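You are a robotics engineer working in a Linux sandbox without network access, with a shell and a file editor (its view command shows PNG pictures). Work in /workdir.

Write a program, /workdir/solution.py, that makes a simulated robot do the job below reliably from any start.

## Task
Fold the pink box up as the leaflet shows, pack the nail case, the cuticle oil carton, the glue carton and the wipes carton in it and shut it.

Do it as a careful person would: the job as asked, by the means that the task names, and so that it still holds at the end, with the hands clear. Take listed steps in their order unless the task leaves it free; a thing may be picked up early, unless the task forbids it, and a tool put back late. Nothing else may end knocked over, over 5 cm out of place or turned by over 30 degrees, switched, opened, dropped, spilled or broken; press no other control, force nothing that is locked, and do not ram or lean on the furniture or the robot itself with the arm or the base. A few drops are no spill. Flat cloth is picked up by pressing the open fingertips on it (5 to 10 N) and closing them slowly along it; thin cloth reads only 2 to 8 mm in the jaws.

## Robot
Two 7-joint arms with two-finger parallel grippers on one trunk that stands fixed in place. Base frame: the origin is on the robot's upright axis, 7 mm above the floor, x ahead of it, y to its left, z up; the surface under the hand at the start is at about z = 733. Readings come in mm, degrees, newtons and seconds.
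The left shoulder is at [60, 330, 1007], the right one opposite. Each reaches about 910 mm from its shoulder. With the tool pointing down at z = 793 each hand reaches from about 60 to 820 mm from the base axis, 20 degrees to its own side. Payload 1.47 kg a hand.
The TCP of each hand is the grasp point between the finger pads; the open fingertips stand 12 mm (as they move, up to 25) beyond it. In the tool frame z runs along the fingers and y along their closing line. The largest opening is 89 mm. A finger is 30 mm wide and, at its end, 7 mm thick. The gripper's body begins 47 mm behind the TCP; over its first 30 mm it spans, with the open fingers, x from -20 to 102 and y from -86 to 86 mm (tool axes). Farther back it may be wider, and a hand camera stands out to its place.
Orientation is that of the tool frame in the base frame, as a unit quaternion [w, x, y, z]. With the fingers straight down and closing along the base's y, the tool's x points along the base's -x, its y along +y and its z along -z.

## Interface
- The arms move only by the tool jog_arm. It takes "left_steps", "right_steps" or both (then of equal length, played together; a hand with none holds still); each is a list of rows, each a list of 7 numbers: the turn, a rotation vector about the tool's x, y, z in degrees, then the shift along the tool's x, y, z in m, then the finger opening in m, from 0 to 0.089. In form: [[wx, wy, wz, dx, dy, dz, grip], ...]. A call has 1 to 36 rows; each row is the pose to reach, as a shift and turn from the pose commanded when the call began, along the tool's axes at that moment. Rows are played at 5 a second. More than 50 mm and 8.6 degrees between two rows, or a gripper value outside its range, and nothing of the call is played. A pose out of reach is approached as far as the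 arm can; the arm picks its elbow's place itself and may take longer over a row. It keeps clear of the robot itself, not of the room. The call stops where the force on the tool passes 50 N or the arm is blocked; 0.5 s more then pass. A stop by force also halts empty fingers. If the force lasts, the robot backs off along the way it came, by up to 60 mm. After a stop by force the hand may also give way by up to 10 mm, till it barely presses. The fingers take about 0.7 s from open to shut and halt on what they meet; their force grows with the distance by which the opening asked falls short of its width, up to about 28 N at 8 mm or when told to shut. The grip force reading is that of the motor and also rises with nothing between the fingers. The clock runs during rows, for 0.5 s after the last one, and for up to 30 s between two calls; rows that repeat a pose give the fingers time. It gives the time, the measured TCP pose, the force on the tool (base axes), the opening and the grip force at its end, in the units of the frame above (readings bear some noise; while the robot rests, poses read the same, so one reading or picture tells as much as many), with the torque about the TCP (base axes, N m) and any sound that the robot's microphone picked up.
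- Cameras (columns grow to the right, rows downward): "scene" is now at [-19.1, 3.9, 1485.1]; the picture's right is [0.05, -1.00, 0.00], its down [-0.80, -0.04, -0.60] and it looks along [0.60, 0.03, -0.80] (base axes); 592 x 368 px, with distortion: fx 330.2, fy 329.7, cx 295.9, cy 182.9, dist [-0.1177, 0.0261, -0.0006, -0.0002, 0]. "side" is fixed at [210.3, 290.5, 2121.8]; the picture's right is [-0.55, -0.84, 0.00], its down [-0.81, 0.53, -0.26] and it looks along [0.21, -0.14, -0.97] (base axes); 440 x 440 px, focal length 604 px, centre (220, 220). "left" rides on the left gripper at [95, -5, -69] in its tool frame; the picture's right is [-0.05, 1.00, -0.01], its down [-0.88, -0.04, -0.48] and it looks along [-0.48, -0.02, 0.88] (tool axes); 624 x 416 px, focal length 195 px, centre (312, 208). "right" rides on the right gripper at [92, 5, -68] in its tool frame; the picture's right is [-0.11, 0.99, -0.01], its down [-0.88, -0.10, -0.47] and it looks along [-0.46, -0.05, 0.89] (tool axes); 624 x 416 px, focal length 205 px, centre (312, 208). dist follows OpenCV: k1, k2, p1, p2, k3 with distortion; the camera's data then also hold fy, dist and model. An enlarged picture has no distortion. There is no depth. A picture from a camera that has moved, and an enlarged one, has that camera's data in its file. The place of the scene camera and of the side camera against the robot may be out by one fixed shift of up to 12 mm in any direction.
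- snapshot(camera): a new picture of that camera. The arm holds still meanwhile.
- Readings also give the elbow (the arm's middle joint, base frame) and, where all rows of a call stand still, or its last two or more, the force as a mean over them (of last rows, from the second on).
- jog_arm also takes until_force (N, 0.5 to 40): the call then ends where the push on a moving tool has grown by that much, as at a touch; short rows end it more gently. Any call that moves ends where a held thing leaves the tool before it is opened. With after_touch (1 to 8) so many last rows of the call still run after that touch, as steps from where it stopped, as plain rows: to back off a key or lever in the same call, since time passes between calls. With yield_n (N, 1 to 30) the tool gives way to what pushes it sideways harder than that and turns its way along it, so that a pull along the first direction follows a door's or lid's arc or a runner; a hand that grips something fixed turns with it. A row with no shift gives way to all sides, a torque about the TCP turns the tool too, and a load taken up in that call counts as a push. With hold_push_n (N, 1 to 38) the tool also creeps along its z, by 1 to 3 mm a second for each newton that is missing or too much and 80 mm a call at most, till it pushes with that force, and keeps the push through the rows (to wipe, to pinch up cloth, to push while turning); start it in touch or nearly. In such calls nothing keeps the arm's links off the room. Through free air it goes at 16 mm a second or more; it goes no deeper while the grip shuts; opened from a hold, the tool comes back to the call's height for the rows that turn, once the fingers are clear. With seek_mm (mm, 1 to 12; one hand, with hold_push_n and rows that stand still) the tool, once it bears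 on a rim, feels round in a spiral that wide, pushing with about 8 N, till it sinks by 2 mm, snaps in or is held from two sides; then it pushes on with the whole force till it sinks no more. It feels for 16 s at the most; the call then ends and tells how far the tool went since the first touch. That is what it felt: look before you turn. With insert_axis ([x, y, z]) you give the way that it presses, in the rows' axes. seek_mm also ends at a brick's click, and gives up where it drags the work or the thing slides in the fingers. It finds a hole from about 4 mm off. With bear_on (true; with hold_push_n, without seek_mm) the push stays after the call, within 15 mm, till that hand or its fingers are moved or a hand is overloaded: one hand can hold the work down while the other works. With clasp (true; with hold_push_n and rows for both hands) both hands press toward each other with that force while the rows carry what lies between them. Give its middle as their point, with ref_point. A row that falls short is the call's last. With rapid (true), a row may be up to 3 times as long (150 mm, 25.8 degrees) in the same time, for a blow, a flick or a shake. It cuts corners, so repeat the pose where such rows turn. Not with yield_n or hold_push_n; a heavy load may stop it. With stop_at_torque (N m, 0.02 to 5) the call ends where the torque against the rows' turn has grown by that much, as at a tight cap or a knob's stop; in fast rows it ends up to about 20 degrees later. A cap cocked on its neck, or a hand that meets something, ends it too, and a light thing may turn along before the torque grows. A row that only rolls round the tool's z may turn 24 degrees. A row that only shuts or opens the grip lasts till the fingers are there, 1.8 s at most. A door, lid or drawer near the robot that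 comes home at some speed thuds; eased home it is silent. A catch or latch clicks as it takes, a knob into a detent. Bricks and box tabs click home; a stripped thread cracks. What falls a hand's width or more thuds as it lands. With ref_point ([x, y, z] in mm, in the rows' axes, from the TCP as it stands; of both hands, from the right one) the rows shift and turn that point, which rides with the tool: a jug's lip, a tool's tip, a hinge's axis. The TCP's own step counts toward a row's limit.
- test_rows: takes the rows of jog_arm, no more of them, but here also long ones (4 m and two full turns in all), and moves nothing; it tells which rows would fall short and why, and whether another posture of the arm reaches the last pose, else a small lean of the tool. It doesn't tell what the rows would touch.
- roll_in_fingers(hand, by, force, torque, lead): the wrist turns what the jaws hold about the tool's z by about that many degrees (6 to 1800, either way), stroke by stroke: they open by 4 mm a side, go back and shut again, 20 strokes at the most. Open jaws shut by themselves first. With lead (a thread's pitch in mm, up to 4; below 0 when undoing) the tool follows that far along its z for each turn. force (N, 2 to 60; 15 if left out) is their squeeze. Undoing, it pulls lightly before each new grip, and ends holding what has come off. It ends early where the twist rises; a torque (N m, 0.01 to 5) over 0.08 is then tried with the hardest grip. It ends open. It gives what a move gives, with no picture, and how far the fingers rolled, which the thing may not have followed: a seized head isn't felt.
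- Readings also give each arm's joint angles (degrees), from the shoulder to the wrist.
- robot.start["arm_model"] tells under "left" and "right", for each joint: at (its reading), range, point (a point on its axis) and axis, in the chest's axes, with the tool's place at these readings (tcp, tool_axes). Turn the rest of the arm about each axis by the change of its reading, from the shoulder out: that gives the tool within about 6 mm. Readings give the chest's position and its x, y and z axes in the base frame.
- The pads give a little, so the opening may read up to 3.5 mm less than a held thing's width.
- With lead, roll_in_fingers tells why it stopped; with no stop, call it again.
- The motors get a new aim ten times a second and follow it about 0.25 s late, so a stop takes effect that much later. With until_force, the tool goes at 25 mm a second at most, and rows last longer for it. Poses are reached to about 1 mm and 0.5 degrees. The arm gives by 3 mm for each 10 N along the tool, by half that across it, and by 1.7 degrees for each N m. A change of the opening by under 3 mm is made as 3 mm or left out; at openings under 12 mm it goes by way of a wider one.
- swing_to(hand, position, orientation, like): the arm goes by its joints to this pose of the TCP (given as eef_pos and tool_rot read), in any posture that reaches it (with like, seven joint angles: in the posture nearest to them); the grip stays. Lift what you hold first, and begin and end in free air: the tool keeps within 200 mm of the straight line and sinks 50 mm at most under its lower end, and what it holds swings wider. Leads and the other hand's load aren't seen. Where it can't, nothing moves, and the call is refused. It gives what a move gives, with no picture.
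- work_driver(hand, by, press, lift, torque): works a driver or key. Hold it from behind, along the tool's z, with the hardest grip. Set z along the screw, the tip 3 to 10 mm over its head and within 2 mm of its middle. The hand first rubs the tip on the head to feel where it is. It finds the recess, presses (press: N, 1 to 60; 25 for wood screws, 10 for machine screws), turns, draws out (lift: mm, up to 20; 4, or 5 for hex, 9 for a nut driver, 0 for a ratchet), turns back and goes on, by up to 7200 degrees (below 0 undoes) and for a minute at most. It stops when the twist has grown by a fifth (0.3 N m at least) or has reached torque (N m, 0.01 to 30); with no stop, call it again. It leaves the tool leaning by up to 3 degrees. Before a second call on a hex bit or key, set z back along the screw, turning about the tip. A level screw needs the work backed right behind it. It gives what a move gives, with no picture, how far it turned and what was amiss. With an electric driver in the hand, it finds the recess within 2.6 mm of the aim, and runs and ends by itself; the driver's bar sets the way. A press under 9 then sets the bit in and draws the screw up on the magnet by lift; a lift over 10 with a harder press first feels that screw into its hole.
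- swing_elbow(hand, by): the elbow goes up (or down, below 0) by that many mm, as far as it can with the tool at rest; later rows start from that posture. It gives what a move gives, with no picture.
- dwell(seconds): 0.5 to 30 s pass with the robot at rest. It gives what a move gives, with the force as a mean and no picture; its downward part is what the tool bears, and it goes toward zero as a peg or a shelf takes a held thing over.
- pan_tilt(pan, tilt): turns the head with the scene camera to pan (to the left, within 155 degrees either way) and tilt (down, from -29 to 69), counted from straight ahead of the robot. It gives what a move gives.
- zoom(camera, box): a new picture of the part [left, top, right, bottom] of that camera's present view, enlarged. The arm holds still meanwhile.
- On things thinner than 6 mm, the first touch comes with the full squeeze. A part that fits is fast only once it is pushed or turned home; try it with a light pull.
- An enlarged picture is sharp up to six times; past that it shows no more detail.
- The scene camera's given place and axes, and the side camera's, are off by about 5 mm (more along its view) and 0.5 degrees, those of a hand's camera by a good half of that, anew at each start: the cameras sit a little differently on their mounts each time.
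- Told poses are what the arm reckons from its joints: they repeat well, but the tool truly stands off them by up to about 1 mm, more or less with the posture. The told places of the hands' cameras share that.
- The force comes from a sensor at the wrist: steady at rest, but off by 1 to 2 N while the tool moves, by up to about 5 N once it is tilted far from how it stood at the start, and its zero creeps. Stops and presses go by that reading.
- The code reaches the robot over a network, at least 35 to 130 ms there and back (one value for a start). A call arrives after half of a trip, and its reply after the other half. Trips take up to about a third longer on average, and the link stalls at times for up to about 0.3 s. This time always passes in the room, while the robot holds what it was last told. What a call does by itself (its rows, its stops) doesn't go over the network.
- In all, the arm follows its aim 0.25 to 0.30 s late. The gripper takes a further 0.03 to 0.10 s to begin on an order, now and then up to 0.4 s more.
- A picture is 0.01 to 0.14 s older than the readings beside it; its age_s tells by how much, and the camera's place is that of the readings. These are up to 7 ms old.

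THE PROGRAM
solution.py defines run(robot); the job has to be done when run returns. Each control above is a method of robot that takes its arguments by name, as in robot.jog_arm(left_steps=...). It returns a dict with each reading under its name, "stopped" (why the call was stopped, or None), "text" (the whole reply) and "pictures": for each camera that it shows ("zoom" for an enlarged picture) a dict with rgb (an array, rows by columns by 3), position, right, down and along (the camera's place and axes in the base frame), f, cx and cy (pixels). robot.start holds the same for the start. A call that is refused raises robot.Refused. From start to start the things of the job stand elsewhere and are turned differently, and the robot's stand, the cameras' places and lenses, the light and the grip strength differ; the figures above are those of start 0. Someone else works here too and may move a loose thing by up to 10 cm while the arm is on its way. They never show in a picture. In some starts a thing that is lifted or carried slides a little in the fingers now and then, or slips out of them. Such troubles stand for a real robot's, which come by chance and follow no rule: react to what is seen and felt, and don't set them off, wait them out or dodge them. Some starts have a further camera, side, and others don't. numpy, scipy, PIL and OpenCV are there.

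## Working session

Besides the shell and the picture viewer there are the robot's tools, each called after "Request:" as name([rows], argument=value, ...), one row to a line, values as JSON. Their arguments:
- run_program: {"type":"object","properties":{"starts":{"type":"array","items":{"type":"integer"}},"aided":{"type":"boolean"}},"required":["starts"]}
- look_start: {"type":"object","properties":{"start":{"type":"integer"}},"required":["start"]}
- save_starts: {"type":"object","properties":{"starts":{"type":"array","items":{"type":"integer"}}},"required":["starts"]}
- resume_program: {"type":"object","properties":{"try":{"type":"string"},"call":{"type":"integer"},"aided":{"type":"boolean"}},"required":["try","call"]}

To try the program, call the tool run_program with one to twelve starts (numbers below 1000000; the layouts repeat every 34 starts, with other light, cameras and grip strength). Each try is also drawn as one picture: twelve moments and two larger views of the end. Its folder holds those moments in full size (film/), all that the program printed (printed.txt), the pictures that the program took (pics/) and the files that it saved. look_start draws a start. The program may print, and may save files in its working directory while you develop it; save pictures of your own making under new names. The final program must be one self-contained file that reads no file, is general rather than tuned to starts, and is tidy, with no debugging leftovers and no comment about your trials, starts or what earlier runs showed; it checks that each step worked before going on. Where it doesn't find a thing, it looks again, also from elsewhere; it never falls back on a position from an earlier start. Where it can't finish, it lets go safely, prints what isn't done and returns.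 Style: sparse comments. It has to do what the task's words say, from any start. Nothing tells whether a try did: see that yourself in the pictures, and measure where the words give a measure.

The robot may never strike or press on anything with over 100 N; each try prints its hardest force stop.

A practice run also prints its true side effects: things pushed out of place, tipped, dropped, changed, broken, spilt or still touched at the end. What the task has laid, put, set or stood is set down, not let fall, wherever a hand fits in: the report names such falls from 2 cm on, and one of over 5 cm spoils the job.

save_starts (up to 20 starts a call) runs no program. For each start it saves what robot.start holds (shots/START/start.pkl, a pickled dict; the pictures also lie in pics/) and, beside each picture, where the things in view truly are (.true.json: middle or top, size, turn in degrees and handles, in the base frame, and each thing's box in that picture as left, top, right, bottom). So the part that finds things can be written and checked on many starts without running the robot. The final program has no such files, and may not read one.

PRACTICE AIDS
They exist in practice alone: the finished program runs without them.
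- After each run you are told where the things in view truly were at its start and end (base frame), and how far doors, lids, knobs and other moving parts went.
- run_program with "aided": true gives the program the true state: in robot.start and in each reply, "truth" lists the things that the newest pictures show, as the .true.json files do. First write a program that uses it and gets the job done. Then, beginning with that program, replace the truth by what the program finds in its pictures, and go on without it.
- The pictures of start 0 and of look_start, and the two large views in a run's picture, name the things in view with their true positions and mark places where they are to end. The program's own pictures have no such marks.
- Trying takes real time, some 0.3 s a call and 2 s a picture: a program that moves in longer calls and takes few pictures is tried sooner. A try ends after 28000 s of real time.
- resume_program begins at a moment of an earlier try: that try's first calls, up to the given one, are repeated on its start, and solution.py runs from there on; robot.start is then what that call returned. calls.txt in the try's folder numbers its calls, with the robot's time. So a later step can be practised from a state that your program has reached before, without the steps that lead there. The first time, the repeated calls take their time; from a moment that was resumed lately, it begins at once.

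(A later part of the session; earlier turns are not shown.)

```bash
cd /workdir && cat src/8_lid.py
```

```text
class Lid(Walls):
    LENGTH, FLAP = FLAP_V - LID_V, FLAP_END - FLAP_V

    @staticmethod
    def on_lid(back, lid, along, flap=0, beyond=0):
        """A point on the outer face of the lid, or of its flap."""
        def ray(angle):
            return vec(0, *sincos(angle)[::-1])

        point = vec(0, WALL_V, 1.5) + 48 * ray(back) + along * ray(back + lid) - 1.5 * ray(back + lid + 90)
        return point + beyond * ray(back + lid + flap)

    def behind_lid(self, point, lean, overlap=0):
        """The open hand with its rear pad at this point."""
        R = self.box.R @ rot(X, -lean) @ frame(-Z, X)
        return self.box.at(*point) - R @ vec(0, -OPEN / 2, tip(OPEN) - overlap), R, OPEN

    def hook(self, point):
        hand, (p, R, _) = self.left, self.behind_lid(point, 40, 14)
        hand.fly(*hand.chain.ease(p + 30 * self.box.v + 70 * Z, R, OPEN), over=p[2] + 70)
        hand.move(15, (p + 30 * self.box.v, R), (p,))

    def astride(self, back, s, roll, opening, spot, along, slant=12, dip=0):
        """The hand that comes along the lid from its free end, one finger on either face.

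        The inner corner of the outside pad is at `spot`, counted from the hinge of wing s
        outwards and towards the lid's inner face. The hand rolls about that hinge.
        """
        box, u = self.box, s * X
        _, d, n = rot(X, back).T
        corner = vec(0, WALL_V, 1.5) + (48 + along) * d + (WING_U + spot[0]) * u + spot[1] * n
        _, d, n = rot(X, back + dip).T
        sin, cos = sincos(roll)
        across, wide = sin * u + cos * n, cos * u - sin * n
        sin, cos = sincos(slant)
        z, wide = -cos * d - sin * wide, cos * wide - sin * d
        gap = max(opening, CARD)
        return box.at(*corner + PAD * wide + gap / 2 * across - tip(gap) * z), box.R @ frame(z, s * wide), opening

    def amid_lid(self, back, opening, along=165, depth=-1.5, dip=0):
        return self.astride(back, 1, 0, opening, (-WING_U - PAD, depth), along, 0, dip)

    def look_at_lid(self):
        angles = (0, 0), (10, 1), (22, 1), (35, 1), (50, 1), (42, 25), (42, 50), (65, 55), (87, 60), (87, 78), (87, 92)
        self.eyes.look({}, *({'back': back, 'lid': lid} for back, lid in angles))

    def raise_lid(self):
        """Fold up the back wall. The lid springs back, so it stays leaning on a finger."""
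        hand = self.left
        if self.lid_in_hand:
            return
        self.unpin()
        hand.fly(*hand.chain.ease(self.box.at(0, 250, 260), frame(-Z, self.box.u), OPEN), over=self.height(260))
        self.look_at_lid()
        self.pin(self.right, (0, 40, CARD), 0.72, 28)
        back, lid, flap = (self.box.angles[name] for name in ('back', 'lid', 'flap'))

        def edge(angle):
            return self.on_lid(angle, lid, self.LENGTH, flap, self.FLAP * (flap < 12))

        if back < 5:
            pose, back = self.walk_under(hand, 1, FLAP_END - WALL_V, 5, 7), 25
            hand.move(20, *[pose(5, 6, -5, roll) for roll in (14, 7, 0)],
                      *[pose(5 + 2 * k, 6 - 0.6 * k, k / 2 - 5, 0, lean=4 * k) for k in range(1, 11)])
        else:
            self.hook(edge(back))
        hand.move(20, *[self.behind_lid(edge(angle), 40, 14) for angle in np.arange(back + 3, 50, 4)],
                  12, self.amid_lid(54, OPEN), self.amid_lid(58, 50), 30, *[self.amid_lid(a, 50) for a in range(60, 96, 5)])
        self.rig.wait(3)
        hand.move(20, self.amid_lid(88, 50), self.amid_lid(80, 50))
        self.eyes.look({'back': 76, 'lid': 5}, {'back': 12}, {'back': 0})
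        self.expect('back', 65, 90)
        for name in [('wing', -1), ('wing', 1), 'flap'] * bool(self.retries):
            self.eyes.look({}, *({name: angle} for angle in (0, 25, 50, 72, 92)))
        self.lid_in_hand = True

    def wing(self, s):
        hand, name = self.left, ('wing', s)
        self.raise_lid()
        if self.box.angles[name] > 86:
            return

        def pose(*arguments):
            return self.astride(80, s, *arguments)

        def face(angle, radius, gap=1.5):
            sin, cos = sincos(angle)
            return vec(radius * cos + gap * sin, radius * sin - gap * cos)

        def pinching(angle, opening=None):
            far = face(angle, 31)
            near = vec(min(-8, far[0]), -1.5)
            return pose(heading((far - near)[::-1]), opening or norm(far - near), near, 143)

        start = self.box.angles[name]
        if start < 30:
            hand.move(15, pose(0, 50, (0, -1.5), 162), *[pose(-start, opening, face(start, 10), 136) for opening in (30, 15, 0, 0)])
            if not 1.5 < hand.opening < 6:
                raise Failed('the wing is not between the fingers')
            hand.move(*[pose(-a, 0, face(a, 10), 136) for a in (*np.arange(start, 95, 7), *range(98, 48, -7))])
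            # Rubbing to and fro along the hinge keeps the pad from sticking as it slides behind the lid.
            hand.move(4, pose(-49, 14, face(49, 10), 136), (), pose(-58, 26, face(49, 10, 5), 132, 18), 10,
                      *[pose(-58, 28 + 2 * k, face(49, 6 - 3.6 * k, 5), 148 - 17 * (k % 2), 18) for k in range(7)],
                      pose(-38, 40, (-9, -9), 138, 18), pose(-18, 40, (-10, -5), 150, 18), pose(0, 40, (-10, -1.5), 143, 18))
            if norm(hand.force) > 6:
                raise Failed('the finger is caught on the wing')
        for over in (13.5, 12.5, 12):
            if start >= 30:
                hand.move(15, pose(0, 50, (-9, -1.5), 165), pose(0, 50, (-9, -1.5), 143, 18))
            first = max(start, 47) - 15
            hand.move(5, pose(0, 56, (-9, -1.5), 143, 18), pinching(first, 56), (), pinching(first), (),
                      *map(pinching, np.arange(110, first, -9)[::-1]))
            if norm(hand.force) > 9:
                raise Failed('the finger is caught on the wing')
            hand.move(pinching(120), 4, pose(0, 27, (-33, -1.5), 142, 18),
                      *[pose(0, opening, (-33, -1.5), 142, 18) for opening in (23, 19, over, over)])
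            self.rig.wait(3)
            hand.move(3, pose(0, 30, (-33, -1.5), 142, 18), 6, pose(0, 50, (-26, -1.5), 165, 18), pose(0, 50, (-45, -1.5), 165, 0))
            self.eyes.look(*({name: angle} for angle in (91, 78, 62, 46, 28, 0)))
            start = self.box.angles[name]
            if not 30 < start < 86:
                break
        self.expect(name, 83, 103)

    def flap(self):
        """Crease the flap only part of the way: its spring is what keeps the lid shut."""
        hand = self.left
        self.raise_lid()

        def pose(angle, opening=0, radius=14, depth=-1.5, back=35):
            sin, cos = sincos(angle)
            return self.amid_lid(back, opening, self.LENGTH + radius * cos - depth * sin, radius * sin + depth * cos, angle)

        start = self.box.angles['flap']
        hand.move(20, *[self.amid_lid(back, 50) for back in range(80, 49, -5)],
                  8, *[pose(start, opening, back=50) for opening in (30, 15, 0, 0)])
        if not 1.5 < hand.opening < 6:
            raise Failed('the flap is not between the fingers')
        hand.move(*[pose(a, back=max(35, 50 - (a - start) / 3)) for a in np.linspace(start, 105, 16)[1:]])
        hand.move(15, *map(pose, range(98, 55, -7)), pose(56, 25, depth=-12), (), pose(56, 25, 70, -12))
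        self.lid_in_hand = False
        self.eyes.look(*({'back': back, 'lid': 1, 'flap': flap} for flap in (54, 30) for back in (34, 28, 41)))
        self.expect('flap', 44, 70)

    def shut(self):
        """Push the lid over with the rear finger, and tuck in the flap with the other."""
        hand = self.left
        self.park()
        self.look_at_lid()
        self.pin(self.right, (50, -90, 51), 1.2, 33)
        rest, creased = self.box.angles['back'], self.box.angles['lid']

        def pose(angle, along, lean, upright=90, overlap=0):
            back = min(angle - creased, upright)
            return self.behind_lid(self.on_lid(back, angle - back, along) - PAD * X, lean, overlap)

        def pushing(angle):
            if angle <= 50:
                return pose(angle, self.LENGTH, 40, overlap=14)
            return pose(angle, np.interp(angle, [50, 120, 148], [159, 153, 128]), np.interp(angle, [50, 105], [42, 2]))

        def tucking(angle, tilt, flap):
            sin, cos = sincos(tilt)
            depth, end = OPEN * sin - 1.5, 40 * vec(*sincos(flap))
            beyond = end[1] - (depth - end[0]) * sin / cos if depth > end[0] else depth * end[1] / end[0]
            along = self.LENGTH + 1.6 + beyond - OPEN * cos
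            return pose(angle, along, 180 - angle - tilt, np.interp(angle, [148, 180], [86, 88]))

        start = rest + creased
        if start < 50:
            self.hook(self.on_lid(rest, creased, self.LENGTH) - PAD * X)
        else:
            hand.fly(*pushing(min(start, 150) - 12), over=self.height(290))
        hand.move(*map(pushing, np.arange(min(start, 140), 148, 4)))
        for stage in ((148, 28, 50), (148, 34, 66), (148, 38, 82), (148, 40, 100), (150, 33, 102),
                      (153, 27, 104), (157, 21, 108), (163, 15, 116), (167, 15, 116), (170, 15, 114)):
            hand.move(5, tucking(*stage), turn=3)
            if norm(hand.force) > 15:
                raise Failed('the lid jams')
        hand.move(5, *[pose(angle, 88, 0, 88) for angle in (173, 177, 181)], (), (), turn=3)
        hand.move(10, (hand.aim[0] + 10 * Z,), (hand.aim[0] + 100 * Z + 100 * self.box.v,))
        self.unpin()
        self.stand_by(self.right, 0, -190)
        self.rig.wait(8)
        self.eyes.box = self.box.folded({'back': 87, 'lid': 93, 'flap': 86})
        self.look_at_lid()
        if self.box.angles['back'] + self.box.angles['lid'] < 177.5:
            raise Failed('the lid came up again')


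# ---------------------------------------------------------------- packing

class Packing(Bench):
    def __init__(self, robot):
        super().__init__(robot)
        self.items = things_to_pack()

    def views_round(self, point, span, *hands):
        corners = point + lifted(grid((-span, span), (-span, span)), 0)
        views = [self.eyes.scene] + [self.eyes.snapshot(hand.name) for hand in hands]
        return [self.eyes.zoom(view, corners) for view in views]

    def find_items(self):
        """Look for the yellow carton all over the table, then for the other items round it."""
        self.unpin()
        self.park(50 * self.retries * vec(-1, -1, 0))
        first = self.items[1]
        for y in (-150, 250, -500) * (first.centre is None):
            around = vec(560, y, self.height(0))
            if first.locate(self.views_round(around, 300, *self.rig.hands), around, 330, 2):
                break
        for item in self.items[1:] + self.items[:1]:
            known = [other.centre for other in self.items if other.centre is not None and not other.packed]
            if known and not item.packed:
                around = np.mean(known, 0)
                views = self.views_round(around, 200 + 50 * self.retries, *self.rig.hands)
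                if item.locate(views, around, 300, 2):
                    continue
            if not item.packed:
                raise Failed(f'the {item.name} is nowhere in sight')

    def draw_near(self):
        """Slide the box towards the items until the right hand can reach into all of it."""
        box, hand, table = self.box, self.right, self.table
        shifts = lifted(grid(range(-150, 51, 10), range(-250, 1, 10)).reshape(-1, 2), 0)
        rim = lifted(grid(np.linspace(-90, 90, 9), np.linspace(-95, 135, 9)), 0).reshape(-1, 3) @ box.R.T + box.origin
        swept = rim + shifts[:, None] * np.linspace(0.2, 1, 8)[:, None, None, None]
        room = np.min([table.clearance(swept) - 22] + [item.distance(swept) - 45 for item in self.items], (0, 1, 3))
        room = np.minimum(room, table.inside(swept[-1]).min(1) - min(15, table.inside(rim).min()))
        stretch = hand.chain.stretch(box.at(35, 48, 35) + shifts, frame(-Z, X))
        shift = shifts[(np.maximum(stretch + 20, 0) + 0.2 * norm(shifts) - 20 * np.minimum(room, 0)).argmin()]
        if norm(shift) < 25:
            return
        self.step_aside(self.left)
        R = box.R @ frame(vec(0, 0.72, -1), X)
        p = box.at(0, 0, CARD) - lowest(R)
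        hand.fly(p + 30 * Z, R, 0, over=self.height(105))
        if norm(self.eyes.look().box.origin - box.origin) > 10:
            raise Failed('the box was moved')
        press = hand.give @ Z * -14
        hand.move(15, (p + 6 * Z,), (), 5, (p + press,), (), 8, (p + press + shift,), (), (),
                  (p + shift + 3 * Z,), 20, (p + shift + 90 * Z,))
        self.eyes.box = Box(box.origin + shift, box.yaw, box.angles)
        self.eyes.look()

    def step_aside(self, hand):
        spot = vec(520, 520 if hand is self.left else -420, 1130)
        if norm(hand.pos - spot) > 20:
            hand.fly(spot, frame(vec(0.4, 0, -1), X), over=self.height(150))

    def plan_carry(self, item):
        """Choose the hand and its orientations at the item and at the item's place in the box."""
        slot, options = self.box.at(*item.slot[:2], 0), []
        for hand, flip, turn, pitch in itertools.product(self.rig.hands, (0, 180), (0, 180), range(-39, 40, 3)):
            grasp = rot(Z, flip) @ frame(-Z, X) @ rot(Y, pitch)
            cost = abs(pitch) + 8 * (hand is self.left)
            for p, yaw in ((item.centre, item.yaw), (slot, self.box.yaw + item.slot[2] + turn)):
                R = rot(Z, yaw) @ grasp
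                cost += 5 * max(0, hand.chain.stretch(p + 90 * Z - 17 * R[:, 2], R) - 3)
                cost += (wrap(heading(R[:, 0]) - heading(p - hand.chain.shoulder)) / 60) ** 2
            options.append((cost, hand, grasp, turn))
        return min(options, key=lambda option: option[0])[1:]

    def grasp_at(self, item, R):
        """The TCP that has the fingers on both long sides of the item, clear of its neighbours."""
        x, y = rot(Z, item.yaw).T[:2]
        shifts = np.arange(-15, 16, 3)
        across = (item.width / 2 + vec(6, 16)) * [[-1], [1]]
        fingers = item.centre + grid((-PAD, 0, PAD), across.ravel()).reshape(-1, 2) @ (x, y) + shifts[:, None, None] * x
        room = np.min([other.distance(fingers) for other in self.items if other is not item], (0, 2))
        shift = shifts[(np.minimum(room, 2) - 0.1 * abs(shifts)).argmax()]
        p = item.centre + shift * x - (tip(item.width) - 7) * R[:, 2]
        return vec(*p[:2], self.height(8) - tip(item.width) * R[2, 2] + PAD * abs(R[2, 0]))

    def sight(self, item, hand, span=140):
        if not item.locate(self.views_round(item.centre, span - 30, hand), item.centre, span):
            raise Failed(f'the {item.name} is not where it was expected')

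    def pick(self, item):
        for _ in range(5):
            hand, grasp, turn = self.plan_carry(item)
            self.step_aside(self.left if hand is self.right else self.right)
            R, centre, yaw = rot(Z, item.yaw) @ grasp, item.centre, item.yaw
            hand.fly(self.grasp_at(item, R) + 55 * Z, R, item.width + 12, over=self.height(110))
            self.sight(item, hand, 170)
            item.yaw = yaw + wrap(item.yaw - yaw, 180)
            if norm(item.centre - centre) < 12 and abs(item.yaw - yaw) < 10:
                break
        else:
            raise Failed(f'the {item.name} keeps moving')
        R = rot(Z, item.yaw) @ grasp
        p = self.grasp_at(item, R)
        hand.move(15, (p + 32 * Z, R, item.width + 12), ())
        if hand.move(4, (p,), until_force=4):
            if hand.pos[2] > p[2] + 4:
                raise Failed(f'a finger met something above the {item.name}')
            hand.shift(2 * Z)
        opening = item.width + 2
        while hand.read('gripper_force') < 5 or opening > item.width:
            opening -= 3.2
            if opening < item.width - 12:
                raise Failed(f'the {item.name} is not between the fingers')
            hand.move((None, None, opening), ())
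        return hand, turn

    def pack(self, item):
        if self.retries:
            self.find_items()
        self.eyes.look()
        hand, turn = self.pick(item)
        held, R, high = hand.aim[0] - item.centre, hand.aim[1], 62 * Z

        def placing():
            spin = rot(Z, self.box.yaw + item.slot[2] + turn - item.yaw)
            return self.box.at(*item.slot[:2], 0) + spin @ held, spin @ R

        def check(slipped):
            if slipped or hand.read('gripper_force') < 2:
                raise Failed(f'the {item.name} slipped out of the fingers')

        check(hand.shift(high, 12, carrying=True))
        for _ in range(3):
            p, Q = placing()
            check(hand.move(25, *hand.route(p + high, Q), carrying=True))
            self.eyes.look()
            if norm(placing()[0] - p) < 6:
                break
        p, Q = placing()
        check(hand.move(12, (p + 35 * Z, Q), (), carrying=True))
        hand.move(3, (p - 8 * Z,), until_force=3, carrying=True)
        hand.move(2, (hand.aim[0] + 0.8 * Z,), (None, None, hand.opening + 11), (), 12, (p + high,))
        item.centre = self.box.at(*item.slot[:2], 0)
        self.sight(item, hand, 100)
        u, v, _ = self.box.local(item.corners()).T
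        if abs(u).max() > 78 or not -68 < v.min() < v.max() < 87:
            raise Failed(f'the {item.name} lies in the way of the lid')
        item.packed = True
```

```bash
cd /workdir && cat src/3_vision.py src/4_eyes.py src/5_table.py
```

```text
# ---------------------------------------------------------------- pictures

PINK = 0.11


class Camera:
    """What is learnt about one camera: its error on the mount and the table's colour in it."""

    def __init__(self, name):
        self.name, self.error, self.white = name, np.zeros(6), None
        self.doubt = vec(*[0.6] * 3, *[9] * 3) if name == 'scene' else vec(*[0.35] * 3, 3, 3, 5)


class View:
    def __init__(self, camera, picture, arms):
        self.camera, self.data, self.arms = camera, picture, arms
        self.rgb = np.asarray(picture['rgb'], np.float32)
        self.size = vec(*self.rgb.shape[1::-1])
        self.axes = Rotation.from_matrix(np.column_stack([picture[k] for k in ('right', 'down', 'along')])).as_matrix()

    @property
    def eye(self):
        return self.data['position'] + self.axes @ self.camera.error[3:]

    def project(self, points):
        rays = (points - self.eye) @ (self.axes @ rotvec(self.camera.error[:3]))
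        x, y = np.moveaxis(rays[..., :2] / np.maximum(rays[..., 2:], 1), -1, 0)
        if 'dist' in self.data:
            k1, k2, p1, p2, k3 = self.data['dist']
            r2 = np.minimum(x * x + y * y, 4)
            k = 1 + r2 * (k1 + r2 * (k2 + r2 * k3))
            x, y = x * k + 2 * p1 * x * y + p2 * (r2 + 2 * x * x), y * k + p1 * (r2 + 2 * y * y) + 2 * p2 * x * y
        f = self.data['f']
        return np.stack([f * x + self.data['cx'], self.data.get('fy', f) * y + self.data['cy']], -1) - 0.5

    def shows(self, pixels, margin=1):
        return ((pixels >= margin) & (pixels <= self.size - 1 - margin)).all(-1)

    def hidden(self, points):
        rays, centres = points - self.eye, self.arms[:, :3] - self.eye
        ahead = unit(rays) @ centres.T
        return ((norm(centres) ** 2 - ahead ** 2 < self.arms[:, 3] ** 2)
                & (ahead > 0) & (ahead < norm(rays)[..., None])).any(-1)

    def sample(self, image, pixels):
        pixels = np.clip(pixels, -1, 5000).astype(np.float32)
        return cv2.remap(image, pixels[..., 0], pixels[..., 1], cv2.INTER_LINEAR, borderMode=cv2.BORDER_REPLICATE)

    def balance(self, table):
        """Scale the colours so that the table, the commonest colour at these points, is white."""
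        smooth = cv2.GaussianBlur(self.rgb, (0, 0), 0.8) + 1
        if self.camera.white is None:
            pixels = self.project(table)
            colours = self.sample(cv2.blur(smooth, (3, 3)), pixels)[self.shows(pixels)]
            colours = colours[colours.min(1) > 40]
            chroma = np.log(colours[:, ::2] / colours[:, 1:2])
            near = norm(chroma[::25, None] - chroma) < 0.03
            self.camera.white = np.median(colours[near[near.sum(1).argmax()]], 0)
        self.colour = smooth / self.camera.white
        r, g, b = np.moveaxis(self.colour, -1, 0)
        self.blush = np.minimum(r - g + 0.45 * (b - g), 2 * (r - g) - (b - g))
        self.pinkness = self.blush / (g + 0.15)
        return self

    def match(self, points, tangents, reach):
        """Look across each border for the place where the pink ends."""
        pixels = self.project(points)
        along = unit(self.project(points + tangents) - pixels + 1e-9)
        out = along[:, ::-1] * (-1, 1)
        scale = self.data['f'] / np.maximum((points - self.eye) @ self.axes[:, 2], 20)
        span = np.maximum(reach * scale, 2.5)[:, None]
        half = int(min(span.max(), 40)) + 4
        offsets = np.arange(-half, half + 1)
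        lines = pixels[:, None] + out[:, None] * offsets[:, None]
        blush, pinkness = (sum(self.sample(image, lines + along[:, None] * k) for k in (-1.5, 0, 1.5)) / 3
                           for image in (self.blush, self.pinkness))
        fall = np.roll(blush, 1, 1) - np.roll(blush, -1, 1)
        before, after = np.roll(fall, 1, 1), np.roll(fall, -1, 1)
        inside = np.roll(blush, 3, 1)
        steps = ((fall >= before) & (fall > after) & (abs(offsets) <= np.minimum(span, half - 4))
                 & (np.roll(pinkness, 3, 1) > PINK) & (fall > 0.2 * inside) & self.shows(lines, 3))
        score = np.where(steps, fall / (abs(inside) + 0.05) * np.exp(-(offsets / span) ** 2), 0)
        best = np.arange(len(points)), score.argmax(1)
        fine = 0.5 * (before - after)[best] / np.minimum((before + after - 2 * fall)[best], -1e-9)
        return steps[best], lines[best] + out * fine[:, None], out, scale


class Fit:
    """Bring the model's borders onto those in the views.

    The box slides and turns on the table and the hinges in `loose` turn; with `cameras`
    these move on their mounts too, and the table's height gives by `height_doubt`.
    """

    def __init__(self, box, views, names, loose=(), cameras=(), height_doubt=0.01, reaches=(7, 3, 2)):
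        self.start, self.loose, self.cameras = box, list(loose), cameras
        doubt = np.concatenate([vec(30, 30, height_doubt, 10, *[8] * len(loose))] + [c.doubt for c in cameras])
        x = np.concatenate([np.zeros(4 + len(loose))] + [c.error / c.doubt for c in cameras])
        for reach in reaches:
            self.apply(x * doubt)
            self.sets = [s for s in (self.collect(view, names, reach) for view in views) if s]
            for _ in range(3 if self.sets else 0):
                miss = self.misses(x * doubt)
                slope = np.array([self.misses((x + 1e-3 * e) * doubt) - miss for e in np.eye(len(x))]) / 1e-3
                weight = 0.2 / (1 + (miss / (0.7 * reach)) ** 2) ** 2
                x = x - np.linalg.solve((slope * weight) @ slope.T + np.eye(len(x)), slope @ (weight * miss) + x)
        self.apply(x * doubt)

    def apply(self, x):
        angles = {name: self.start.angles[name] + change for name, change in zip(self.loose, x[4:])}
        self.box = Box(self.start.origin + x[:3], self.start.yaw + x[3], {**self.start.angles, **angles})
        for camera, error in zip(self.cameras, x[4 + len(self.loose):].reshape(-1, 6)):
            camera.error = error

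    def collect(self, view, names, reach):
        number, marks, tangents = self.box.borders(view.eye, names)
        frames = self.box.frames()
        points = self.box.place(number, marks, frames)
        shown = view.shows(view.project(points), 4) & ~view.hidden(points)
        if not shown.any():
            return None
        number, marks, tangents, points = number[shown], marks[shown], tangents[shown], points[shown]
        found, pixels, out, scale = view.match(points, self.box.place(number, marks + tangents, frames) - points, reach)
        out = out / np.hypot(0.5, 0.45 * scale)[:, None]
        return view, number, number[found], marks[found], pixels[found], out[found]

    def misses(self, x=None):
        if x is not None:
            self.apply(x)
        frames = self.box.frames()
        return np.concatenate([((view.project(self.box.place(number, marks, frames)) - pixels) * out).sum(1)
                               for view, _, number, marks, pixels, out in self.sets])

    def support(self, names=PANELS):
        """The share of these panels' borders that lie where the model has them."""
        if not self.sets:
            return 0.0
        wanted = [list(PANELS).index(name) for name in names]
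        sought, found = (np.isin(np.concatenate([s[k] for s in self.sets]), wanted) for k in (1, 2))
        return (found & (abs(self.misses()) < 2.5)).sum() / (sought.sum() + 5)


def search_box(view, box, yaws):
    """Slide the box's silhouette over the whole table; give the best place and how well it fits."""
    cell, height = 5, box.origin[2] + CARD
    xs, ys = np.arange(-100, 1250, cell), np.arange(-900, 1250, cell)
    pixels = view.project(lifted(grid(xs, ys), height))
    seen = np.clip(view.sample(view.pinkness, pixels) / PINK - 1, -0.5, 0.5) * 2 * view.shows(pixels)
    best = (-1, box)
    for yaw in yaws:
        shape = np.zeros((161, 161), np.uint8)
        for corners in Box(box.origin, yaw, box.angles).corners():
            rays = corners - view.eye
            shadow = view.eye + rays * (height - view.eye[2]) / rays[:, 2:] - box.origin
            cv2.fillConvexPoly(shape, np.int32((shadow[:, 1::-1] / cell + 80) * 16), 1, shift=4)
        ring = cv2.dilate(shape, np.ones((9, 9), np.uint8)) - shape
        pattern = np.float32(shape) - ring
        scores = cv2.filter2D(np.float32(seen), -1, pattern / abs(pattern).sum(), borderType=cv2.BORDER_CONSTANT)
        i, j = np.unravel_index(scores.argmax(), scores.shape)
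        if scores[i, j] > best[0]:
            best = scores[i, j], Box(vec(xs[i], ys[j], box.origin[2]), yaw, box.angles)
    return best


class Eyes:
    """Takes the pictures and keeps track of the box."""

    def __init__(self, rig):
        self.rig = rig
        self.cameras = {name: Camera(name) for name in ('scene', 'left', 'right')}
        self.box = Box(vec(500, 150, 738), 0)
        self.scene, self.settled = None, set()

    def view(self, name, picture):
        table = lifted(grid(np.arange(380, 800, 12), np.arange(-350, 700, 12)), self.box.origin[2])
        arms = np.vstack([hand.spheres() for hand in self.rig.hands])
        return View(self.cameras[name], picture, arms).balance(table)

    def snapshot(self, name):
        return self.view(name, self.rig.robot.snapshot(camera=name)['pictures'][name])

    def zoom(self, view, points):
        pixels = view.project(np.vstack(points))
        middle = (pixels.min(0) + pixels.max(0)) / 2
        half = view.size / 2 * np.clip(((np.ptp(pixels, axis=0) + 12) / view.size).max(), 1 / 6, 1)
        middle = np.clip(middle, half, view.size - half)
        name, corners = view.camera.name, np.r_[middle - half, middle + half].round().astype(int).tolist()
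        return self.view(name, self.rig.robot.zoom(camera=name, box=corners)['pictures']['zoom'])

    def face(self, point):
        ray = point - self.rig.robot.start['pictures']['scene']['position']
        self.rig.call('pan_tilt', pan=float(heading(ray)), tilt=float(min(68, -heading((norm(ray[:2]), ray[2])))))
        self.scene = self.snapshot('scene')

    def find_blank(self):
        for y in (150, 500, -250):
            self.face(vec(550, y, self.box.origin[2]))
            score, box = search_box(self.scene, self.box, range(-180, 180, 4))
            if score > 0.65:
                self.box = box
                return
        raise Failed('the flat box is nowhere in sight')

    def calibrate(self, views, height_doubt, reaches):
        """Use the flat blank, seen from several sides, to find how each camera sits on its mount."""
        fit = Fit(self.box, views, PANELS, [], list(self.cameras.values()), height_doubt, reaches)
        if fit.support() < 0.65:
            for camera in self.cameras.values():
                camera.error = np.zeros(6)
            raise Failed('the views of the flat box do not agree')
        self.box = fit.box

    def look(self, *guesses):
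        """Measure the box. Each guess is a set of hinge angles; the first is the likeliest."""
        box, guesses = self.box, guesses or [{}]
        views = [self.zoom(self.scene, box.corners() + box.folded(guesses[0]).corners()),
                 self.snapshot('left'), self.snapshot('right')]
        fit = self.best_fit(box, guesses, views, (7, 3, 2))
        if fit.support() < 0.45:
            self.scene = self.snapshot('scene')
            found = search_box(self.scene, box.folded(guesses[0]), box.yaw + np.arange(-60, 61, 4))[1]
            views[0] = self.zoom(self.scene, box.corners() + found.corners())
            fits = [self.best_fit(Box(b.origin, b.yaw, box.angles), guesses, views, (14, 7, 3, 2)) for b in (found, box)]
            fit = max(fit, *fits, key=Fit.support)
        if norm(fit.box.origin - box.origin) > 4:
            again = self.best_fit(Box(fit.box.origin, fit.box.yaw, box.angles), guesses, views, (7, 3, 2))
            fit = max(fit, again, key=Fit.support)
        if fit.support() < 0.25:
            raise Failed('the box is not as expected in the pictures')
        self.box = fit.box
        return fit

    def settle(self, angles):
        self.box = self.box.folded(angles)
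        self.settled |= set(angles)

    def best_fit(self, box, guesses, views, reaches):
        judged, fits = [name for guess in guesses for name in guess] or ['base'], []
        for name, panel in PANELS.items():
            judged += [name] * (panel.parent in judged)
        for guess in map(box.folded, guesses):
            loose = [name for name, angle in guess.angles.items() if angle and name not in self.settled]
            fits.append(Fit(guess, views, PANELS, loose, reaches=reaches))
            if fits[-1].support(judged) > 0.75:
                break
        return max(fits, key=lambda fit: fit.support(judged) + 0.05 * (fit is fits[0]))

# ---------------------------------------------------------------- room to work

class Table:
    """The table's front edge and the free room on it, as seen round the flat blank."""

    CELL, CORNER = 2.5, vec(100, -600)

    def __init__(self, views, box):
        cells = self.CORNER + self.CELL * grid(range(400), range(680))
        points = lifted(cells, box.origin[2])
        rough, count = np.zeros((2, *cells.shape[:2]))
        for view in views:
            pixels = view.project(points)
            hidden = ndimage.binary_dilation(view.hidden(points[::8, ::8])).repeat(8, 0).repeat(8, 1)
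            colour = view.sample(view.rgb / view.camera.white, pixels) + 0.02
            grey, smooth = cv2.GaussianBlur(colour.mean(2), (0, 0), 0.6), cv2.blur(colour, (5, 5))
            contrast = 1 - ndimage.minimum_filter(grey, 5) / ndimage.maximum_filter(grey, 5)
            tint = norm(np.log(smooth[..., ::2] / smooth[..., 1:2]))
            seen = view.shows(pixels, 3) & ~hidden
            rough += seen * np.minimum(np.maximum(contrast, 1.6 * tint), 0.25)
            count += seen
        blank = np.zeros(rough.shape, np.uint8)
        for corners in box.corners():
            cv2.fillConvexPoly(blank, np.int32((corners[:, :2] - self.CORNER) / self.CELL)[:, ::-1], 1)
        known = (count > 0) & (ndimage.distance_transform_edt(1 - blank) > 4.5)
        plain = rough < 0.145 * count
        near = known & (norm(points - box.origin) < 550)
        self.find_edge(cells[near][::5], plain[near][::5], box.origin[:2])
        labels, _ = ndimage.label(known & ~plain & (self.inside(cells) > 15))
        things = ndimage.binary_erosion((labels > 0) & (np.bincount(labels.ravel())[labels] > 110))
        self.room = self.CELL * (ndimage.distance_transform_edt(~things) - ndimage.distance_transform_edt(things))

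    def find_edge(self, cells, plain, origin):
        best = -np.inf
        for angle in np.arange(-55, 55, 0.5):
            normal = vec(*sincos(angle)[::-1])
            strips = np.clip(((cells - origin) @ normal + 450) // 5, 0, 105).astype(int)
            share = (np.bincount(strips, plain, 106) + 5) / (np.bincount(strips, None, 106) + 10)
            step = np.correlate(share, np.r_[[-1] * 6, -3, -3, 3, 3, [1] * 6])
            if step.max() > best:
                best, self.normal, self.edge = step.max(), normal, origin @ normal + 5 * step.argmax() - 413

    def inside(self, points):
        return points[..., :2] @ self.normal - self.edge

    def clearance(self, points):
        i, j = np.moveaxis((points[..., :2] - self.CORNER) / self.CELL + 0.5, -1, 0).astype(int)
        room = self.room[i.clip(0, len(self.room) - 1), j.clip(0, self.room.shape[1] - 1)]
        return np.minimum(room, norm(points[..., :2]) - 110)


class Planner:
    """Chooses where the blank is best folded, and how to slide it there."""

    YAWS = np.arange(-180, 180, 5)
    MIDDLES = grid(range(330, 800, 10), range(-50, 650, 10))
    MIDDLE_V = 80

    def __init__(self, rig, table, box):
        self.rig, self.table, self.height = rig, table, box.origin[2]
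        half = [(0, -196), (79, -196), (123, -148), (135, -128), (135, 124), (122, 290), (66, 352), (0, 352)]
        half = np.vstack([np.linspace(a, b, int(norm(vec(*a) - b) / 22) + 2) for a, b in zip(half, half[1:])])
        self.rim = np.vstack([half, half * (-1, 1), half[::3] * (0, 1)])
        toll, cost = map(np.array, zip(*(self.judge(self.MIDDLES, yaw) for yaw in self.YAWS)))
        middle = box.at(0, self.MIDDLE_V, 0)[:2]
        start = (abs(wrap(self.YAWS - box.yaw)).argmin(),
                 *np.unravel_index(norm(self.MIDDLES - middle).argmin(), cost.shape[1:]))
        effort = np.full(cost.shape, np.inf, np.float32)
        effort[start] = 0
        for _ in range(80):
            beside = np.pad(np.pad(effort, [(1, 1), (0, 0), (0, 0)], 'wrap'), [(0, 0), (1, 1), (1, 1)], 'edge')
            for axis, by in itertools.product(range(3), (-1, 1)):
                effort = np.minimum(effort, np.roll(beside, by, axis)[1:-1, 1:-1, 1:-1] + toll)
        cell = np.unravel_index((cost + 0.15 * effort).argmin(), cost.shape)
        self.gain = self.judge(middle, box.yaw)[1] - 1.25 * cost[cell]
        self.path = []
        while cell != start:
            self.path.insert(0, self.pose(self.YAWS[cell[0]], self.MIDDLES[cell[1:]]))
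            around = [tuple(np.add(cell, step) % cost.shape) for step in itertools.product((-1, 0, 1), repeat=3)]
            cell = min((c for c in around if abs(np.subtract(c, cell)[1:]).max() < 2), key=effort.__getitem__)

    def judge(self, middles, yaw):
        """What it costs to pass through these places, and to work at them."""
        R, table, left, right = rot(Z, yaw), self.table, self.rig.left.chain, self.rig.right.chain

        def at(*points, z=0):
            return lifted(middles, self.height)[..., None, :] + lifted(vec(*points) - (0, self.MIDDLE_V), z) @ R.T

        def over(excess, scale):
            return (np.maximum(excess, 0).max(-1) / scale) ** 2

        toll = over(22 - table.clearance(at(*self.rim)), 3) + over(90 - table.inside(at((0, self.MIDDLE_V))), 5)
        down, leaning = frame(-Z, X), R @ frame(vec(0, -0.87, -1), X)
        cost = toll + over(18 - table.inside(at((-88, -93), (-88, 93), (-15, -190))), 2)
        hands = at((0, -215), (30, -215), (150, -160), (160, -120), (180, 35), (165, 140), (0, 400), (30, 400))
        cost += over(30 - table.clearance(hands), 5) + over(abs(vec(yaw - 5)) - 12, 8)
        cost += over(left.stretch(at((98, 35), (15, 314), z=20), down) + 25, 6)
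        cost += over(left.stretch(at((108, -137), z=30), down) + 20, 12)
        cost += over(left.stretch(at((175, 160), z=180), down) + 15, 6)
        cost += over(left.stretch(at((0, 295), z=150), leaning) + 20, 6)
        cost += over(right.stretch(at((0, -80), z=40), down) + 35, 12)
        cost += over(290 - norm((at((-175, 160), (-110, 0), (-110, -140)) - left.shoulder)[..., :2]), 30)
        for finger, overhang in (([(-146, 20), (-146, 50), (-130, 35)], 18), ([(0, 363), (30, 363), (15, 347)], 6)):
            depth = table.inside(at(*finger))
            cost += np.minimum(over(22 - depth, 5), overhang + over(depth + 18, 5)).clip(0, 25)
        return np.float32(1 + toll), cost

    def pose(self, yaw, middle):
        return Box(vec(*middle, self.height) - rot(Z, yaw) @ Y * self.MIDDLE_V, yaw)
```

```bash
cd /workdir && cat src/7_fold.py
```

```text
# ---------------------------------------------------------------- folding

class Bench:
    """What all steps share: the robot, the eyes and a hand that holds the box down."""

    def __init__(self, robot):
        self.rig = Rig(robot)
        self.left, self.right = self.rig.hands
        self.eyes = Eyes(self.rig)
        self.table = self.pinned = None
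        self.retries, self.lid_in_hand = 0, False

    @property
    def box(self):
        return self.eyes.box

    def height(self, above):
        return self.box.origin[2] + above

    def pin(self, hand, spot, slope, force=35):
        """Hold the box down at a spot, the hand leaning along v by this slope."""
        if self.pinned == (hand, spot):
            return
        self.unpin()
        for _ in range(3):
            R = self.box.R @ frame(vec(0, slope, -1), X)
            p = self.box.at(*spot) - lowest(R)
            hand.fly(p + 30 * Z, R, 0, over=self.height(105))
            self.eyes.look()
            if norm(self.box.at(*spot) - lowest(R) - p) < 5:
                hand.bear_on(self.box.at(*spot) - lowest(R), force)
                self.pinned = hand, spot
                return
        raise Failed('the box keeps moving')

    def unpin(self):
        self.pinned = None
        for hand in self.rig.hands:
            hand.let_go()

    def stand_by(self, hand, u, v, z=150):
        hand.fly(*hand.chain.ease(self.box.at(u, v, z), frame(-Z, self.box.u)), over=self.height(110))

    def withdraw(self):
        """Take both hands off the work, the one that holds it down last."""
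        self.pinned, self.lid_in_hand = None, False
        for hand in sorted(self.rig.hands, key=lambda hand: hand.press is not None):
            with contextlib.suppress(Failed):
                hand.let_go()
                p, R = hand.pos, hand.R
                hand.move(5, (p, R), (p, R, hand.opening + 12 * (1 < hand.opening < 75)))
                if p[2] < self.height(300):
                    back, R = hand.chain.ease(p - (70 if p[2] > self.height(90) else 35) * R[:, 2], R)
                    hand.move(15, (back, R), 25, hand.chain.ease(vec(*back[:2], max(back[2], self.height(140))), R))

    def park(self, shift=0, swing=False):
        R = frame(vec(0.4, 0, -1), X)
        spots = vec(560, 330, 1130) + shift, vec(560, -170, 1130) + shift
        if swing:
            for hand, spot in zip(self.rig.hands, spots):
                hand.swing(spot, R)
        else:
            self.rig.together(*(hand.route(spot, R) for hand, spot in zip(self.rig.hands, spots)))


class Setup(Bench):
    def survey(self):
        rig, eyes = self.rig, self.eyes
        self.park(swing=True)
        eyes.find_blank()
        middle = self.box.at(0, 80, 0)
        eyes.face(middle - 120 * Y)
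        overviews = [eyes.snapshot('left'), eyes.snapshot('right')]
        for y in (-350, 250):
            corners = [middle + vec(x, y + side, 0) for x in (-250, 330) for side in (-300, 300)]
            overviews.append(eyes.zoom(eyes.scene, corners))
        views = overviews + [eyes.zoom(eyes.scene, self.box.corners())]
        x, y, z = min(middle[0], 540), middle[1], self.height(190)
        for left, right, lean in ((75, -70, 0.4), (-30, 35, 0.1)):
            rig.together(
                self.left.route(vec(x, y + 110, z), frame(vec(lean, 0, -1), rot(Z, left) @ X), OPEN),
                self.right.route(vec(x, min(y - 240, 160), z), frame(vec(lean, 0.1, -1), rot(Z, right) @ X), OPEN))
            rig.wait(0.5)
            views += [eyes.snapshot('left'), eyes.snapshot('right')]
        eyes.calibrate(views, 8, (25, 15, 7, 3))
        self.feel_table()
        eyes.calibrate(views, 0.01, (5, 2))
        self.table = Table(overviews, self.box)

    def feel_table(self):
        hand, box = self.left, self.box
        p = box.at(0, 0, CARD + tip(0))
        hand.fly(p + 14 * Z, frame(-Z, X), 0, over=self.height(60))
        if not hand.move(2, (p - 12 * Z,), until_force=3):
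            raise Failed('the table was not felt')
        level = hand.pos[2] - tip(0) - CARD - 0.2
        hand.shift(90 * Z)
        if abs(self.eyes.look().box.local(hand.pos)[:2]).max() > 80:
            raise Failed('the box was moved')
        self.eyes.box = Box(vec(*box.origin[:2], level), box.yaw)

    def slide(self):
        """Bring the blank to where both hands can work on it."""
        for strokes in range(8):
            self.eyes.look()
            plan = Planner(self.rig, self.table, self.box)
            if plan.gain < 5 + 2 * strokes or not plan.path:
                return
            self.stroke([self.box] + plan.path)
        raise Failed('the flat box could not be slid into reach')

    def stroke(self, path):
        """Press two fingertips on the blank and take it along as much of the path as they can."""
        spots = lifted([(u, v) for v in (-165, -115, -55, 0, 55, 115, 195, 235, 275)
                        for u in (-105, -55, 0, 55, 105) if abs(u) < 60 or v > -140], CARD)
        tracks = np.array([spots @ box.R.T + box.origin for box in path])
        leans = frame(vec(0.25, -0.25, -1), X), frame(vec(0.3, 0.6, -1), X)
        free = (self.table.inside(tracks) > 25) & (self.table.clearance(tracks) > 60)
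        left, right = (free & (hand.chain.stretch(tracks - lowest(R), R) < -10) & (tracks[..., 0] > 330)
                       for hand, R in zip(self.rig.hands, leans))
        apart = tracks[:, :, None] - tracks[:, None]
        good = left[:, :, None] & right[:, None] & (apart[..., 1] > 130) & (norm(apart) > 200)
        lengths = good.cumprod(0).sum(0)
        pair = np.unravel_index((lengths - abs(apart[..., 1].mean(0) - 290) / 1000).argmax(), lengths.shape)
        if lengths[pair] < 2:
            raise Failed('the flat box is out of reach')
        tracks = [tracks[:lengths[pair], k] - lowest(R) for k, R in zip(pair, leans)]
        self.rig.together(*(hand.route(track[0] + 60 * Z, R, 0) for hand, track, R in zip(self.rig.hands, tracks, leans)))
        self.eyes.look()
        if norm(self.box.origin - path[0].origin) + 3 * abs(self.box.yaw - path[0].yaw) > 8:
            return
        ways = []
        for hand, track in zip(self.rig.hands, tracks):
            pressed = track + hand.give @ Z * -14
            pressed = ndimage.uniform_filter1d(np.pad(pressed, [(1, 1), (0, 0)], 'edge').repeat(2, 0), 5, 0)
            ways.append([15, (track[0] + 6 * Z,), (), (track[0],), 40, *[(p,) for p in pressed], (), (),
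                         (track[-1] + 3 * Z,), (track[-1] + 80 * Z,)])
        self.rig.together(*ways)
        self.eyes.box = path[lengths[pair] - 1]


class Walls(Bench):
    def side(self, s):
        hand, name = self.left, ('side', s)
        if not self.pinned:
            hand.fly(self.box.at(s * 90, 110, 120), frame(-Z, self.box.v), OPEN, over=self.height(110))
        self.pin(self.right, (0, -25, CARD), 0.7)
        if self.box.angles[name] < 12:
            self.lift_side(s)
        out, rest = s * self.box.u, self.box.angles[name]
        R, finger = self.side_grip(s)
        hinge, length = self.box.at(s * SIDE_U, 35, 0) - finger, SIDE_END - SIDE_U
        beside = hinge + out * (length + 6) + 4 * Z
        hand.fly(beside, R, OPEN, over=self.height(85) * (norm(hand.pos - beside) > 40))
        give, overlap = hand.give, min(12, length * sincos(rest)[0] - 3)

        def pushing(angle):
            sin, cos = sincos(angle)
            across = cos * Z - sin * out
            if angle < 90:
                grip = give @ (cos * out + sin * Z) * 7 * cos ** 2
                return hinge + out * (length * cos + 1.5 * sin) + Z * max(length * sin - overlap, 3) - grip, across
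            return hinge + (length - 9) * (cos * out + sin * Z) + 1.5 * (Z - across), across

        # The crease keeps only about six tenths of the fold, and needs a few seconds to set.
        over = 151 + 3 * self.retries * (rest > 60)
        hand.move(6, pushing(rest)[:1], (),
                  *[(p + 5 * give @ across,) for p, across in map(pushing, [*np.arange(rest + 4, over - 2, 8), over])])
        p, across = pushing(over)
        for _ in range(3):
            hand.move(2, (hand.aim[0] + give @ across * ((p - hand.pos) @ across) / (across @ give @ across),), ())
        self.rig.wait(7)
        hand.move(10, (p + 25 * out + 22 * Z,), (p + 50 * out + 22 * Z,), (p + 50 * out + 55 * Z,),
                  30, (p + 30 * out + 100 * Z,))
        ears = ('ear', s, -1), ('ear', s, 1)
        self.eyes.look(*({name: angle, **dict.fromkeys(ears, ear)}
                         for angle, ear in ((89, -24), (78, -10), (55, -1), (25, -1), (0, 0))))
        self.expect(name, 85, 100)

    def side_grip(self, s):
        R = frame(-Z - 0.065 * s * self.box.u, self.box.v)
        return R, R @ vec(0, s * OPEN / 2, tip(OPEN))

    def lift_side(self, s):
        """Raise a flat side wall by friction on its cut edge, far enough to get a finger under it."""
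        hand, out, push = self.left, s * self.box.u, 17 + 2 * self.retries
        R, finger = self.side_grip(s)
        hinge, length = self.box.at(s * SIDE_U, 35, 0) - finger, SIDE_END - SIDE_U
        hand.fly(hinge + out * (length + 5) + 60 * Z, R, OPEN, over=self.height(75))
        felt = hinge + hand.meet_edge(hinge + out * length, out, push, self.edge_depth())
        give, way = hand.give, []
        for angle in np.degrees(np.cumsum(np.r_[0, 0.8 + 0.12 * np.arange(21)]) / length):
            sin, cos = sincos(angle)
            along, across = cos * out + sin * Z, cos * Z - sin * out
            way.append((felt + length * along + give @ (5.5 * min(1, angle / 16) * across - push * along),))
        hand.move(6, *way)
        hand.move(10, (felt + (length + 8) * along,), (felt + (length + 8) * out + (length * sin + 4) * Z,),
                  (felt + (length + 8) * out + 15 * Z,))
        self.eyes.look({('side', s): 20}, {('side', s): 0})
        self.expect(('side', s), 12, 40)

    def edge_depth(self):
        return -0.8 if self.retries % 2 else 1.5

    def expect(self, name, low, high):
        if not low <= self.box.angles[name] <= high:
            raise Failed(f'it stands at {self.box.angles[name]:.0f} degrees')

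    def ear(self, s, t):
        hand, name = self.left, ('ear', s, t)
        self.pin(self.right, *(((0, -25, CARD), 0.7) if t > 0 else ((0, -178, CARD), 0.7, 20)))
        box = self.box
        R, hinge, over = frame(-Z, box.v), vec(s * SIDE_U, t * EAR_V, 9), self.height(85)

        def pose(angle, radius, jaw, opening, lead=0.0):
            sin, cos = sincos(angle)
            pad = hinge + vec(s * (1.5 * cos - radius * sin + lead), t * (radius * cos + 1.5 * sin + PAD), 0)
            return hand.chain.ease(box.at(*pad) + jaw * s * opening / 2 * box.u + tip(opening) * Z, R, opening)

        def outer(angle):
            return pose(angle, 42, -1, 45)

        def inner(angle, opening=55):
            return pose(angle, 38, 1, opening, 12 * np.clip((100 - angle) / 20, 0, 1))

        if box.angles[name] < 35:
            hand.fly(*pose(0, 42, -1, 60, 38), over=over)
            hand.move(12, *map(outer, range(0, 91, 10)), (), (), 20, outer(60), outer(30))
        first = 55 if box.angles[name] > 74 else 15
        hand.fly(*inner(first), over=over)
        last = 160 + 3 * self.retries * (box.angles[name] > 74)
        gap = 38 * sincos(last)[0] + CARD
        hand.move(12, *map(inner, range(first + 9, 125, 12)), (), inner(140, 28 + gap / 2), inner(last, gap), ())
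        self.rig.wait(3)
        hand.move(30, inner(120, 40), inner(100, 50), inner(80), inner(55), (), 20, (inner(55)[0] + 80 * Z,))
        self.eyes.look(*({name: angle} for angle in (92, 78, 45, 105, 10, -24)))
        self.expect(name, 85, 104)

    def walk_under(self, hand, t, length, low, push):
        """Raise the front (t = -1) or the lid (t = 1) a little by its edge, then roll the
        finger so that its pad reaches below the edge. Gives the pose that follows the edge."""
        box = self.box
        out, hinge = t * box.v, box.at(PAD, t * WALL_V, 0)
        upright, give = frame(-Z - 0.045 * out, box.u), np.zeros((3, 3))

        def pose(angle, force, yaw, roll, rolled=1, lean=0):
            sin, cos = sincos(angle)
            along, across = cos * out + sin * Z, cos * Z - sin * out
            R = rot(box.u, -t * lean) @ rot(Z, -t * yaw) @ rot(box.v, -roll) @ upright
            edge = hinge + along * (length - 2.5 * min(1, (angle / 20) ** 2)) - 2 * PAD * rolled * box.u
            finger = vec(PAD - 2 * PAD * rolled, -t * OPEN / 2, tip(OPEN) - 11 * rolled)
            return edge - R @ finger + give @ (150 / length * min(1, angle / 16) * across - force * along), R

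        p, R = pose(0, 0, 3, 0, 0)
        hand.fly(p + 5 * out + 60 * Z, R, OPEN, over=self.height(100))
        hinge = hinge + hand.meet_edge(p, out, push, self.edge_depth())
        give = hand.give
        hand.move(20, *[pose(k * low, push, 3, 0, 0) for k in (0, 0.05, 0.1, 0.2, 0.3, 0.45, 0.6, 0.8, 1)],
                  *[pose(low, push, 3, roll, 0) for roll in range(3, 22, 3)],
                  pose(low, push, 0, 21, 0), pose(low, 6.5, -3, 21), pose(low, 6, -5, 21))
        if hand.force @ out < 2.5:
            raise Failed("the finger slipped off the card's edge")
        return pose

    @staticmethod
    def on_roll(front, top, inner, radius):
        """A point on the outer face of the inner wall, and the way it folds."""
        def ray(angle):
            return vec(0, -sincos(angle)[1], sincos(angle)[0])

        angle = front + top + inner
        point = vec(0, -WALL_V, 1.5) + 48 * ray(front) + 7 * ray(front + top) + radius * ray(angle)
        return point - 1.5 * ray(angle + 90), ray(angle + 90)

    def pin_for_front(self):
        if self.pinned != (self.left, (0, 45, CARD)):
            self.unpin()
            self.stand_by(self.left, 0, 70, 110)
            self.stand_by(self.right, 15, -190, 110)
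            self.pin(self.left, (0, 45, CARD), -0.45, 24)

    def look_at_front(self, *guesses):
        self.eyes.look(*(dict(zip(('front', 'top', 'inner'), guess)) for guess in guesses))

    def front_wall(self):
        hand = self.right
        self.pin_for_front()
        if self.box.angles['front'] < 7:
            pose = self.walk_under(hand, -1, -FRONT_END - WALL_V, 10, 8)
            hand.move(20, *[pose(angle, 6, -5, 21) for angle in range(12, 61, 3)])
            off = pose(60, 0, -5, 21)[0] + 12 * self.box.R @ vec(0, -0.5, 0.87)
            hand.move(15, (off,), (off - 60 * self.box.v,))
            self.look_at_front((16, 12, 12), (8, 6, 6), (28, 14, 14), (0, 0, 0))
            self.expect('front', 5, 60)
        box, give = self.box, hand.give

        def pushing(front, top, inner, force, lean):
            R = box.R @ rot(X, lean) @ frame(-Z, X)
            point, across = self.on_roll(front, top, inner, 34)
            return box.at(*point) - R @ vec(0, -NAIL, tip(0)) + give @ box.R @ across * force, R, 0

        p, R, _ = pushing(10, 5, 5, 0, 30)
        hand.move(20, (p - 25 * box.v + 40 * Z, R, 0), 15, (p - 25 * box.v,), (p,), 12,
                  *[pushing(a, 10, 9, 1.5, 30 - a / 5) for a in range(12, 91, 6)], (), (), 8,
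                  *[hand.chain.ease(*pushing(90, 0.65 * a, 0.35 * a, 3.5, max(0, 12 - a / 5))) for a in range(25, 96, 10)])
        self.rig.wait(3)
        hand.move(15, *[pushing(*angles, 0, 15) for angles in ((85, 40, 20), (60, 35, 20), (45, 25, 15))],
                  30, (box.at(0, -175, 120),))
        self.look_at_front((51, 54, 26), (45, 40, 20), (60, 60, 30), (30, 20, 15), (16, 12, 12))
        self.expect('front', 35, 75)

    def jaws(self, outer, lean, opening, force=(0, 0, 0)):
        """The right hand astride the front wall, its outer fingertip at this point."""
        box, hand = self.box, self.right
        for lean in lean + np.arange(12):
            R = box.R @ rot(X, lean) @ frame(-Z, X)
            p = box.at(*outer) - R @ vec(0, opening / 2, tip(opening))
            if hand.chain.stretch(p, R) < -5:
                break
        return p + hand.give @ box.R @ force, R, opening

    def pinch_roll(self):
        hand, jaws = self.right, self.jaws

        def rolled(angle):
            top = min(92, 0.7 * angle)
            inner = self.on_roll(90, top, angle - top, np.interp(angle, [125, 152], [37, 47]))[0]
            outer = vec(0, -93, min(38, inner[2]))
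            return jaws(outer, heading((inner - outer)[1:]), norm(inner - outer), (0, 2, -4 * (angle > 75)))

        hand.move(jaws((0, -150, 100), 35, OPEN), 15, jaws((0, -150, 25), 35, OPEN),
                  10, jaws((0, -120, 28), 35, OPEN), jaws((0, -93, 38), 35, OPEN, 2 * Y))
        hand.move(4, rolled(50), (), 30, *map(rolled, range(56, 153, 6)))
        for force in (4, 8, 12, 16, 20, 20):
            p, R, _ = jaws((0, -93, 6.5), 0, max(10, hand.opening - 12), -force * Y)
            hand.move(3, (p, R, 0), ())
            if hand.opening < 11.5:
                break
        gap = hand.opening
        p = jaws((0, -93, 7), 0, max(10, gap))[0]
        hand.move(3, (p,), (), (None, None, gap + 20), (), 15, (p + 55 * Z,))
        if gap >= 11.5:
            raise Failed('the inner wall does not go down')

    def roll_over(self):
        """Pinch the inner wall down over the ears, and press it until its tabs click into the base."""
        hand, home, sprung = self.right, (89.5, 82, 97), ((60, 70, 60), (51, 54, 26))
        self.pin_for_front()
        if self.retries:
            self.look_at_front(home, *sprung)
        if self.box.angles['front'] < 80:
            self.pinch_roll()
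        for u, force in ((0, 15), (-45, 22), (45, 22)):
            if self.rig.clicks < 2:
                p, R, _ = self.jaws((u, -86, 51), 0, 0)
                hand.fly(p + 10 * Z, R, 0, over=self.height(100))
                hand.move(4, (p,), (p - force * hand.give @ Z,), (), (), 10, (p,), (p + 30 * Z,))
        self.stand_by(hand, 0, -170)
        self.look_at_front(home, *sprung)
        self.expect('front', 85, 95)
        self.eyes.settle({**dict(zip(('front', 'top', 'inner'), home)), ('ear', -1, -1): 90, ('ear', 1, -1): 90})
```

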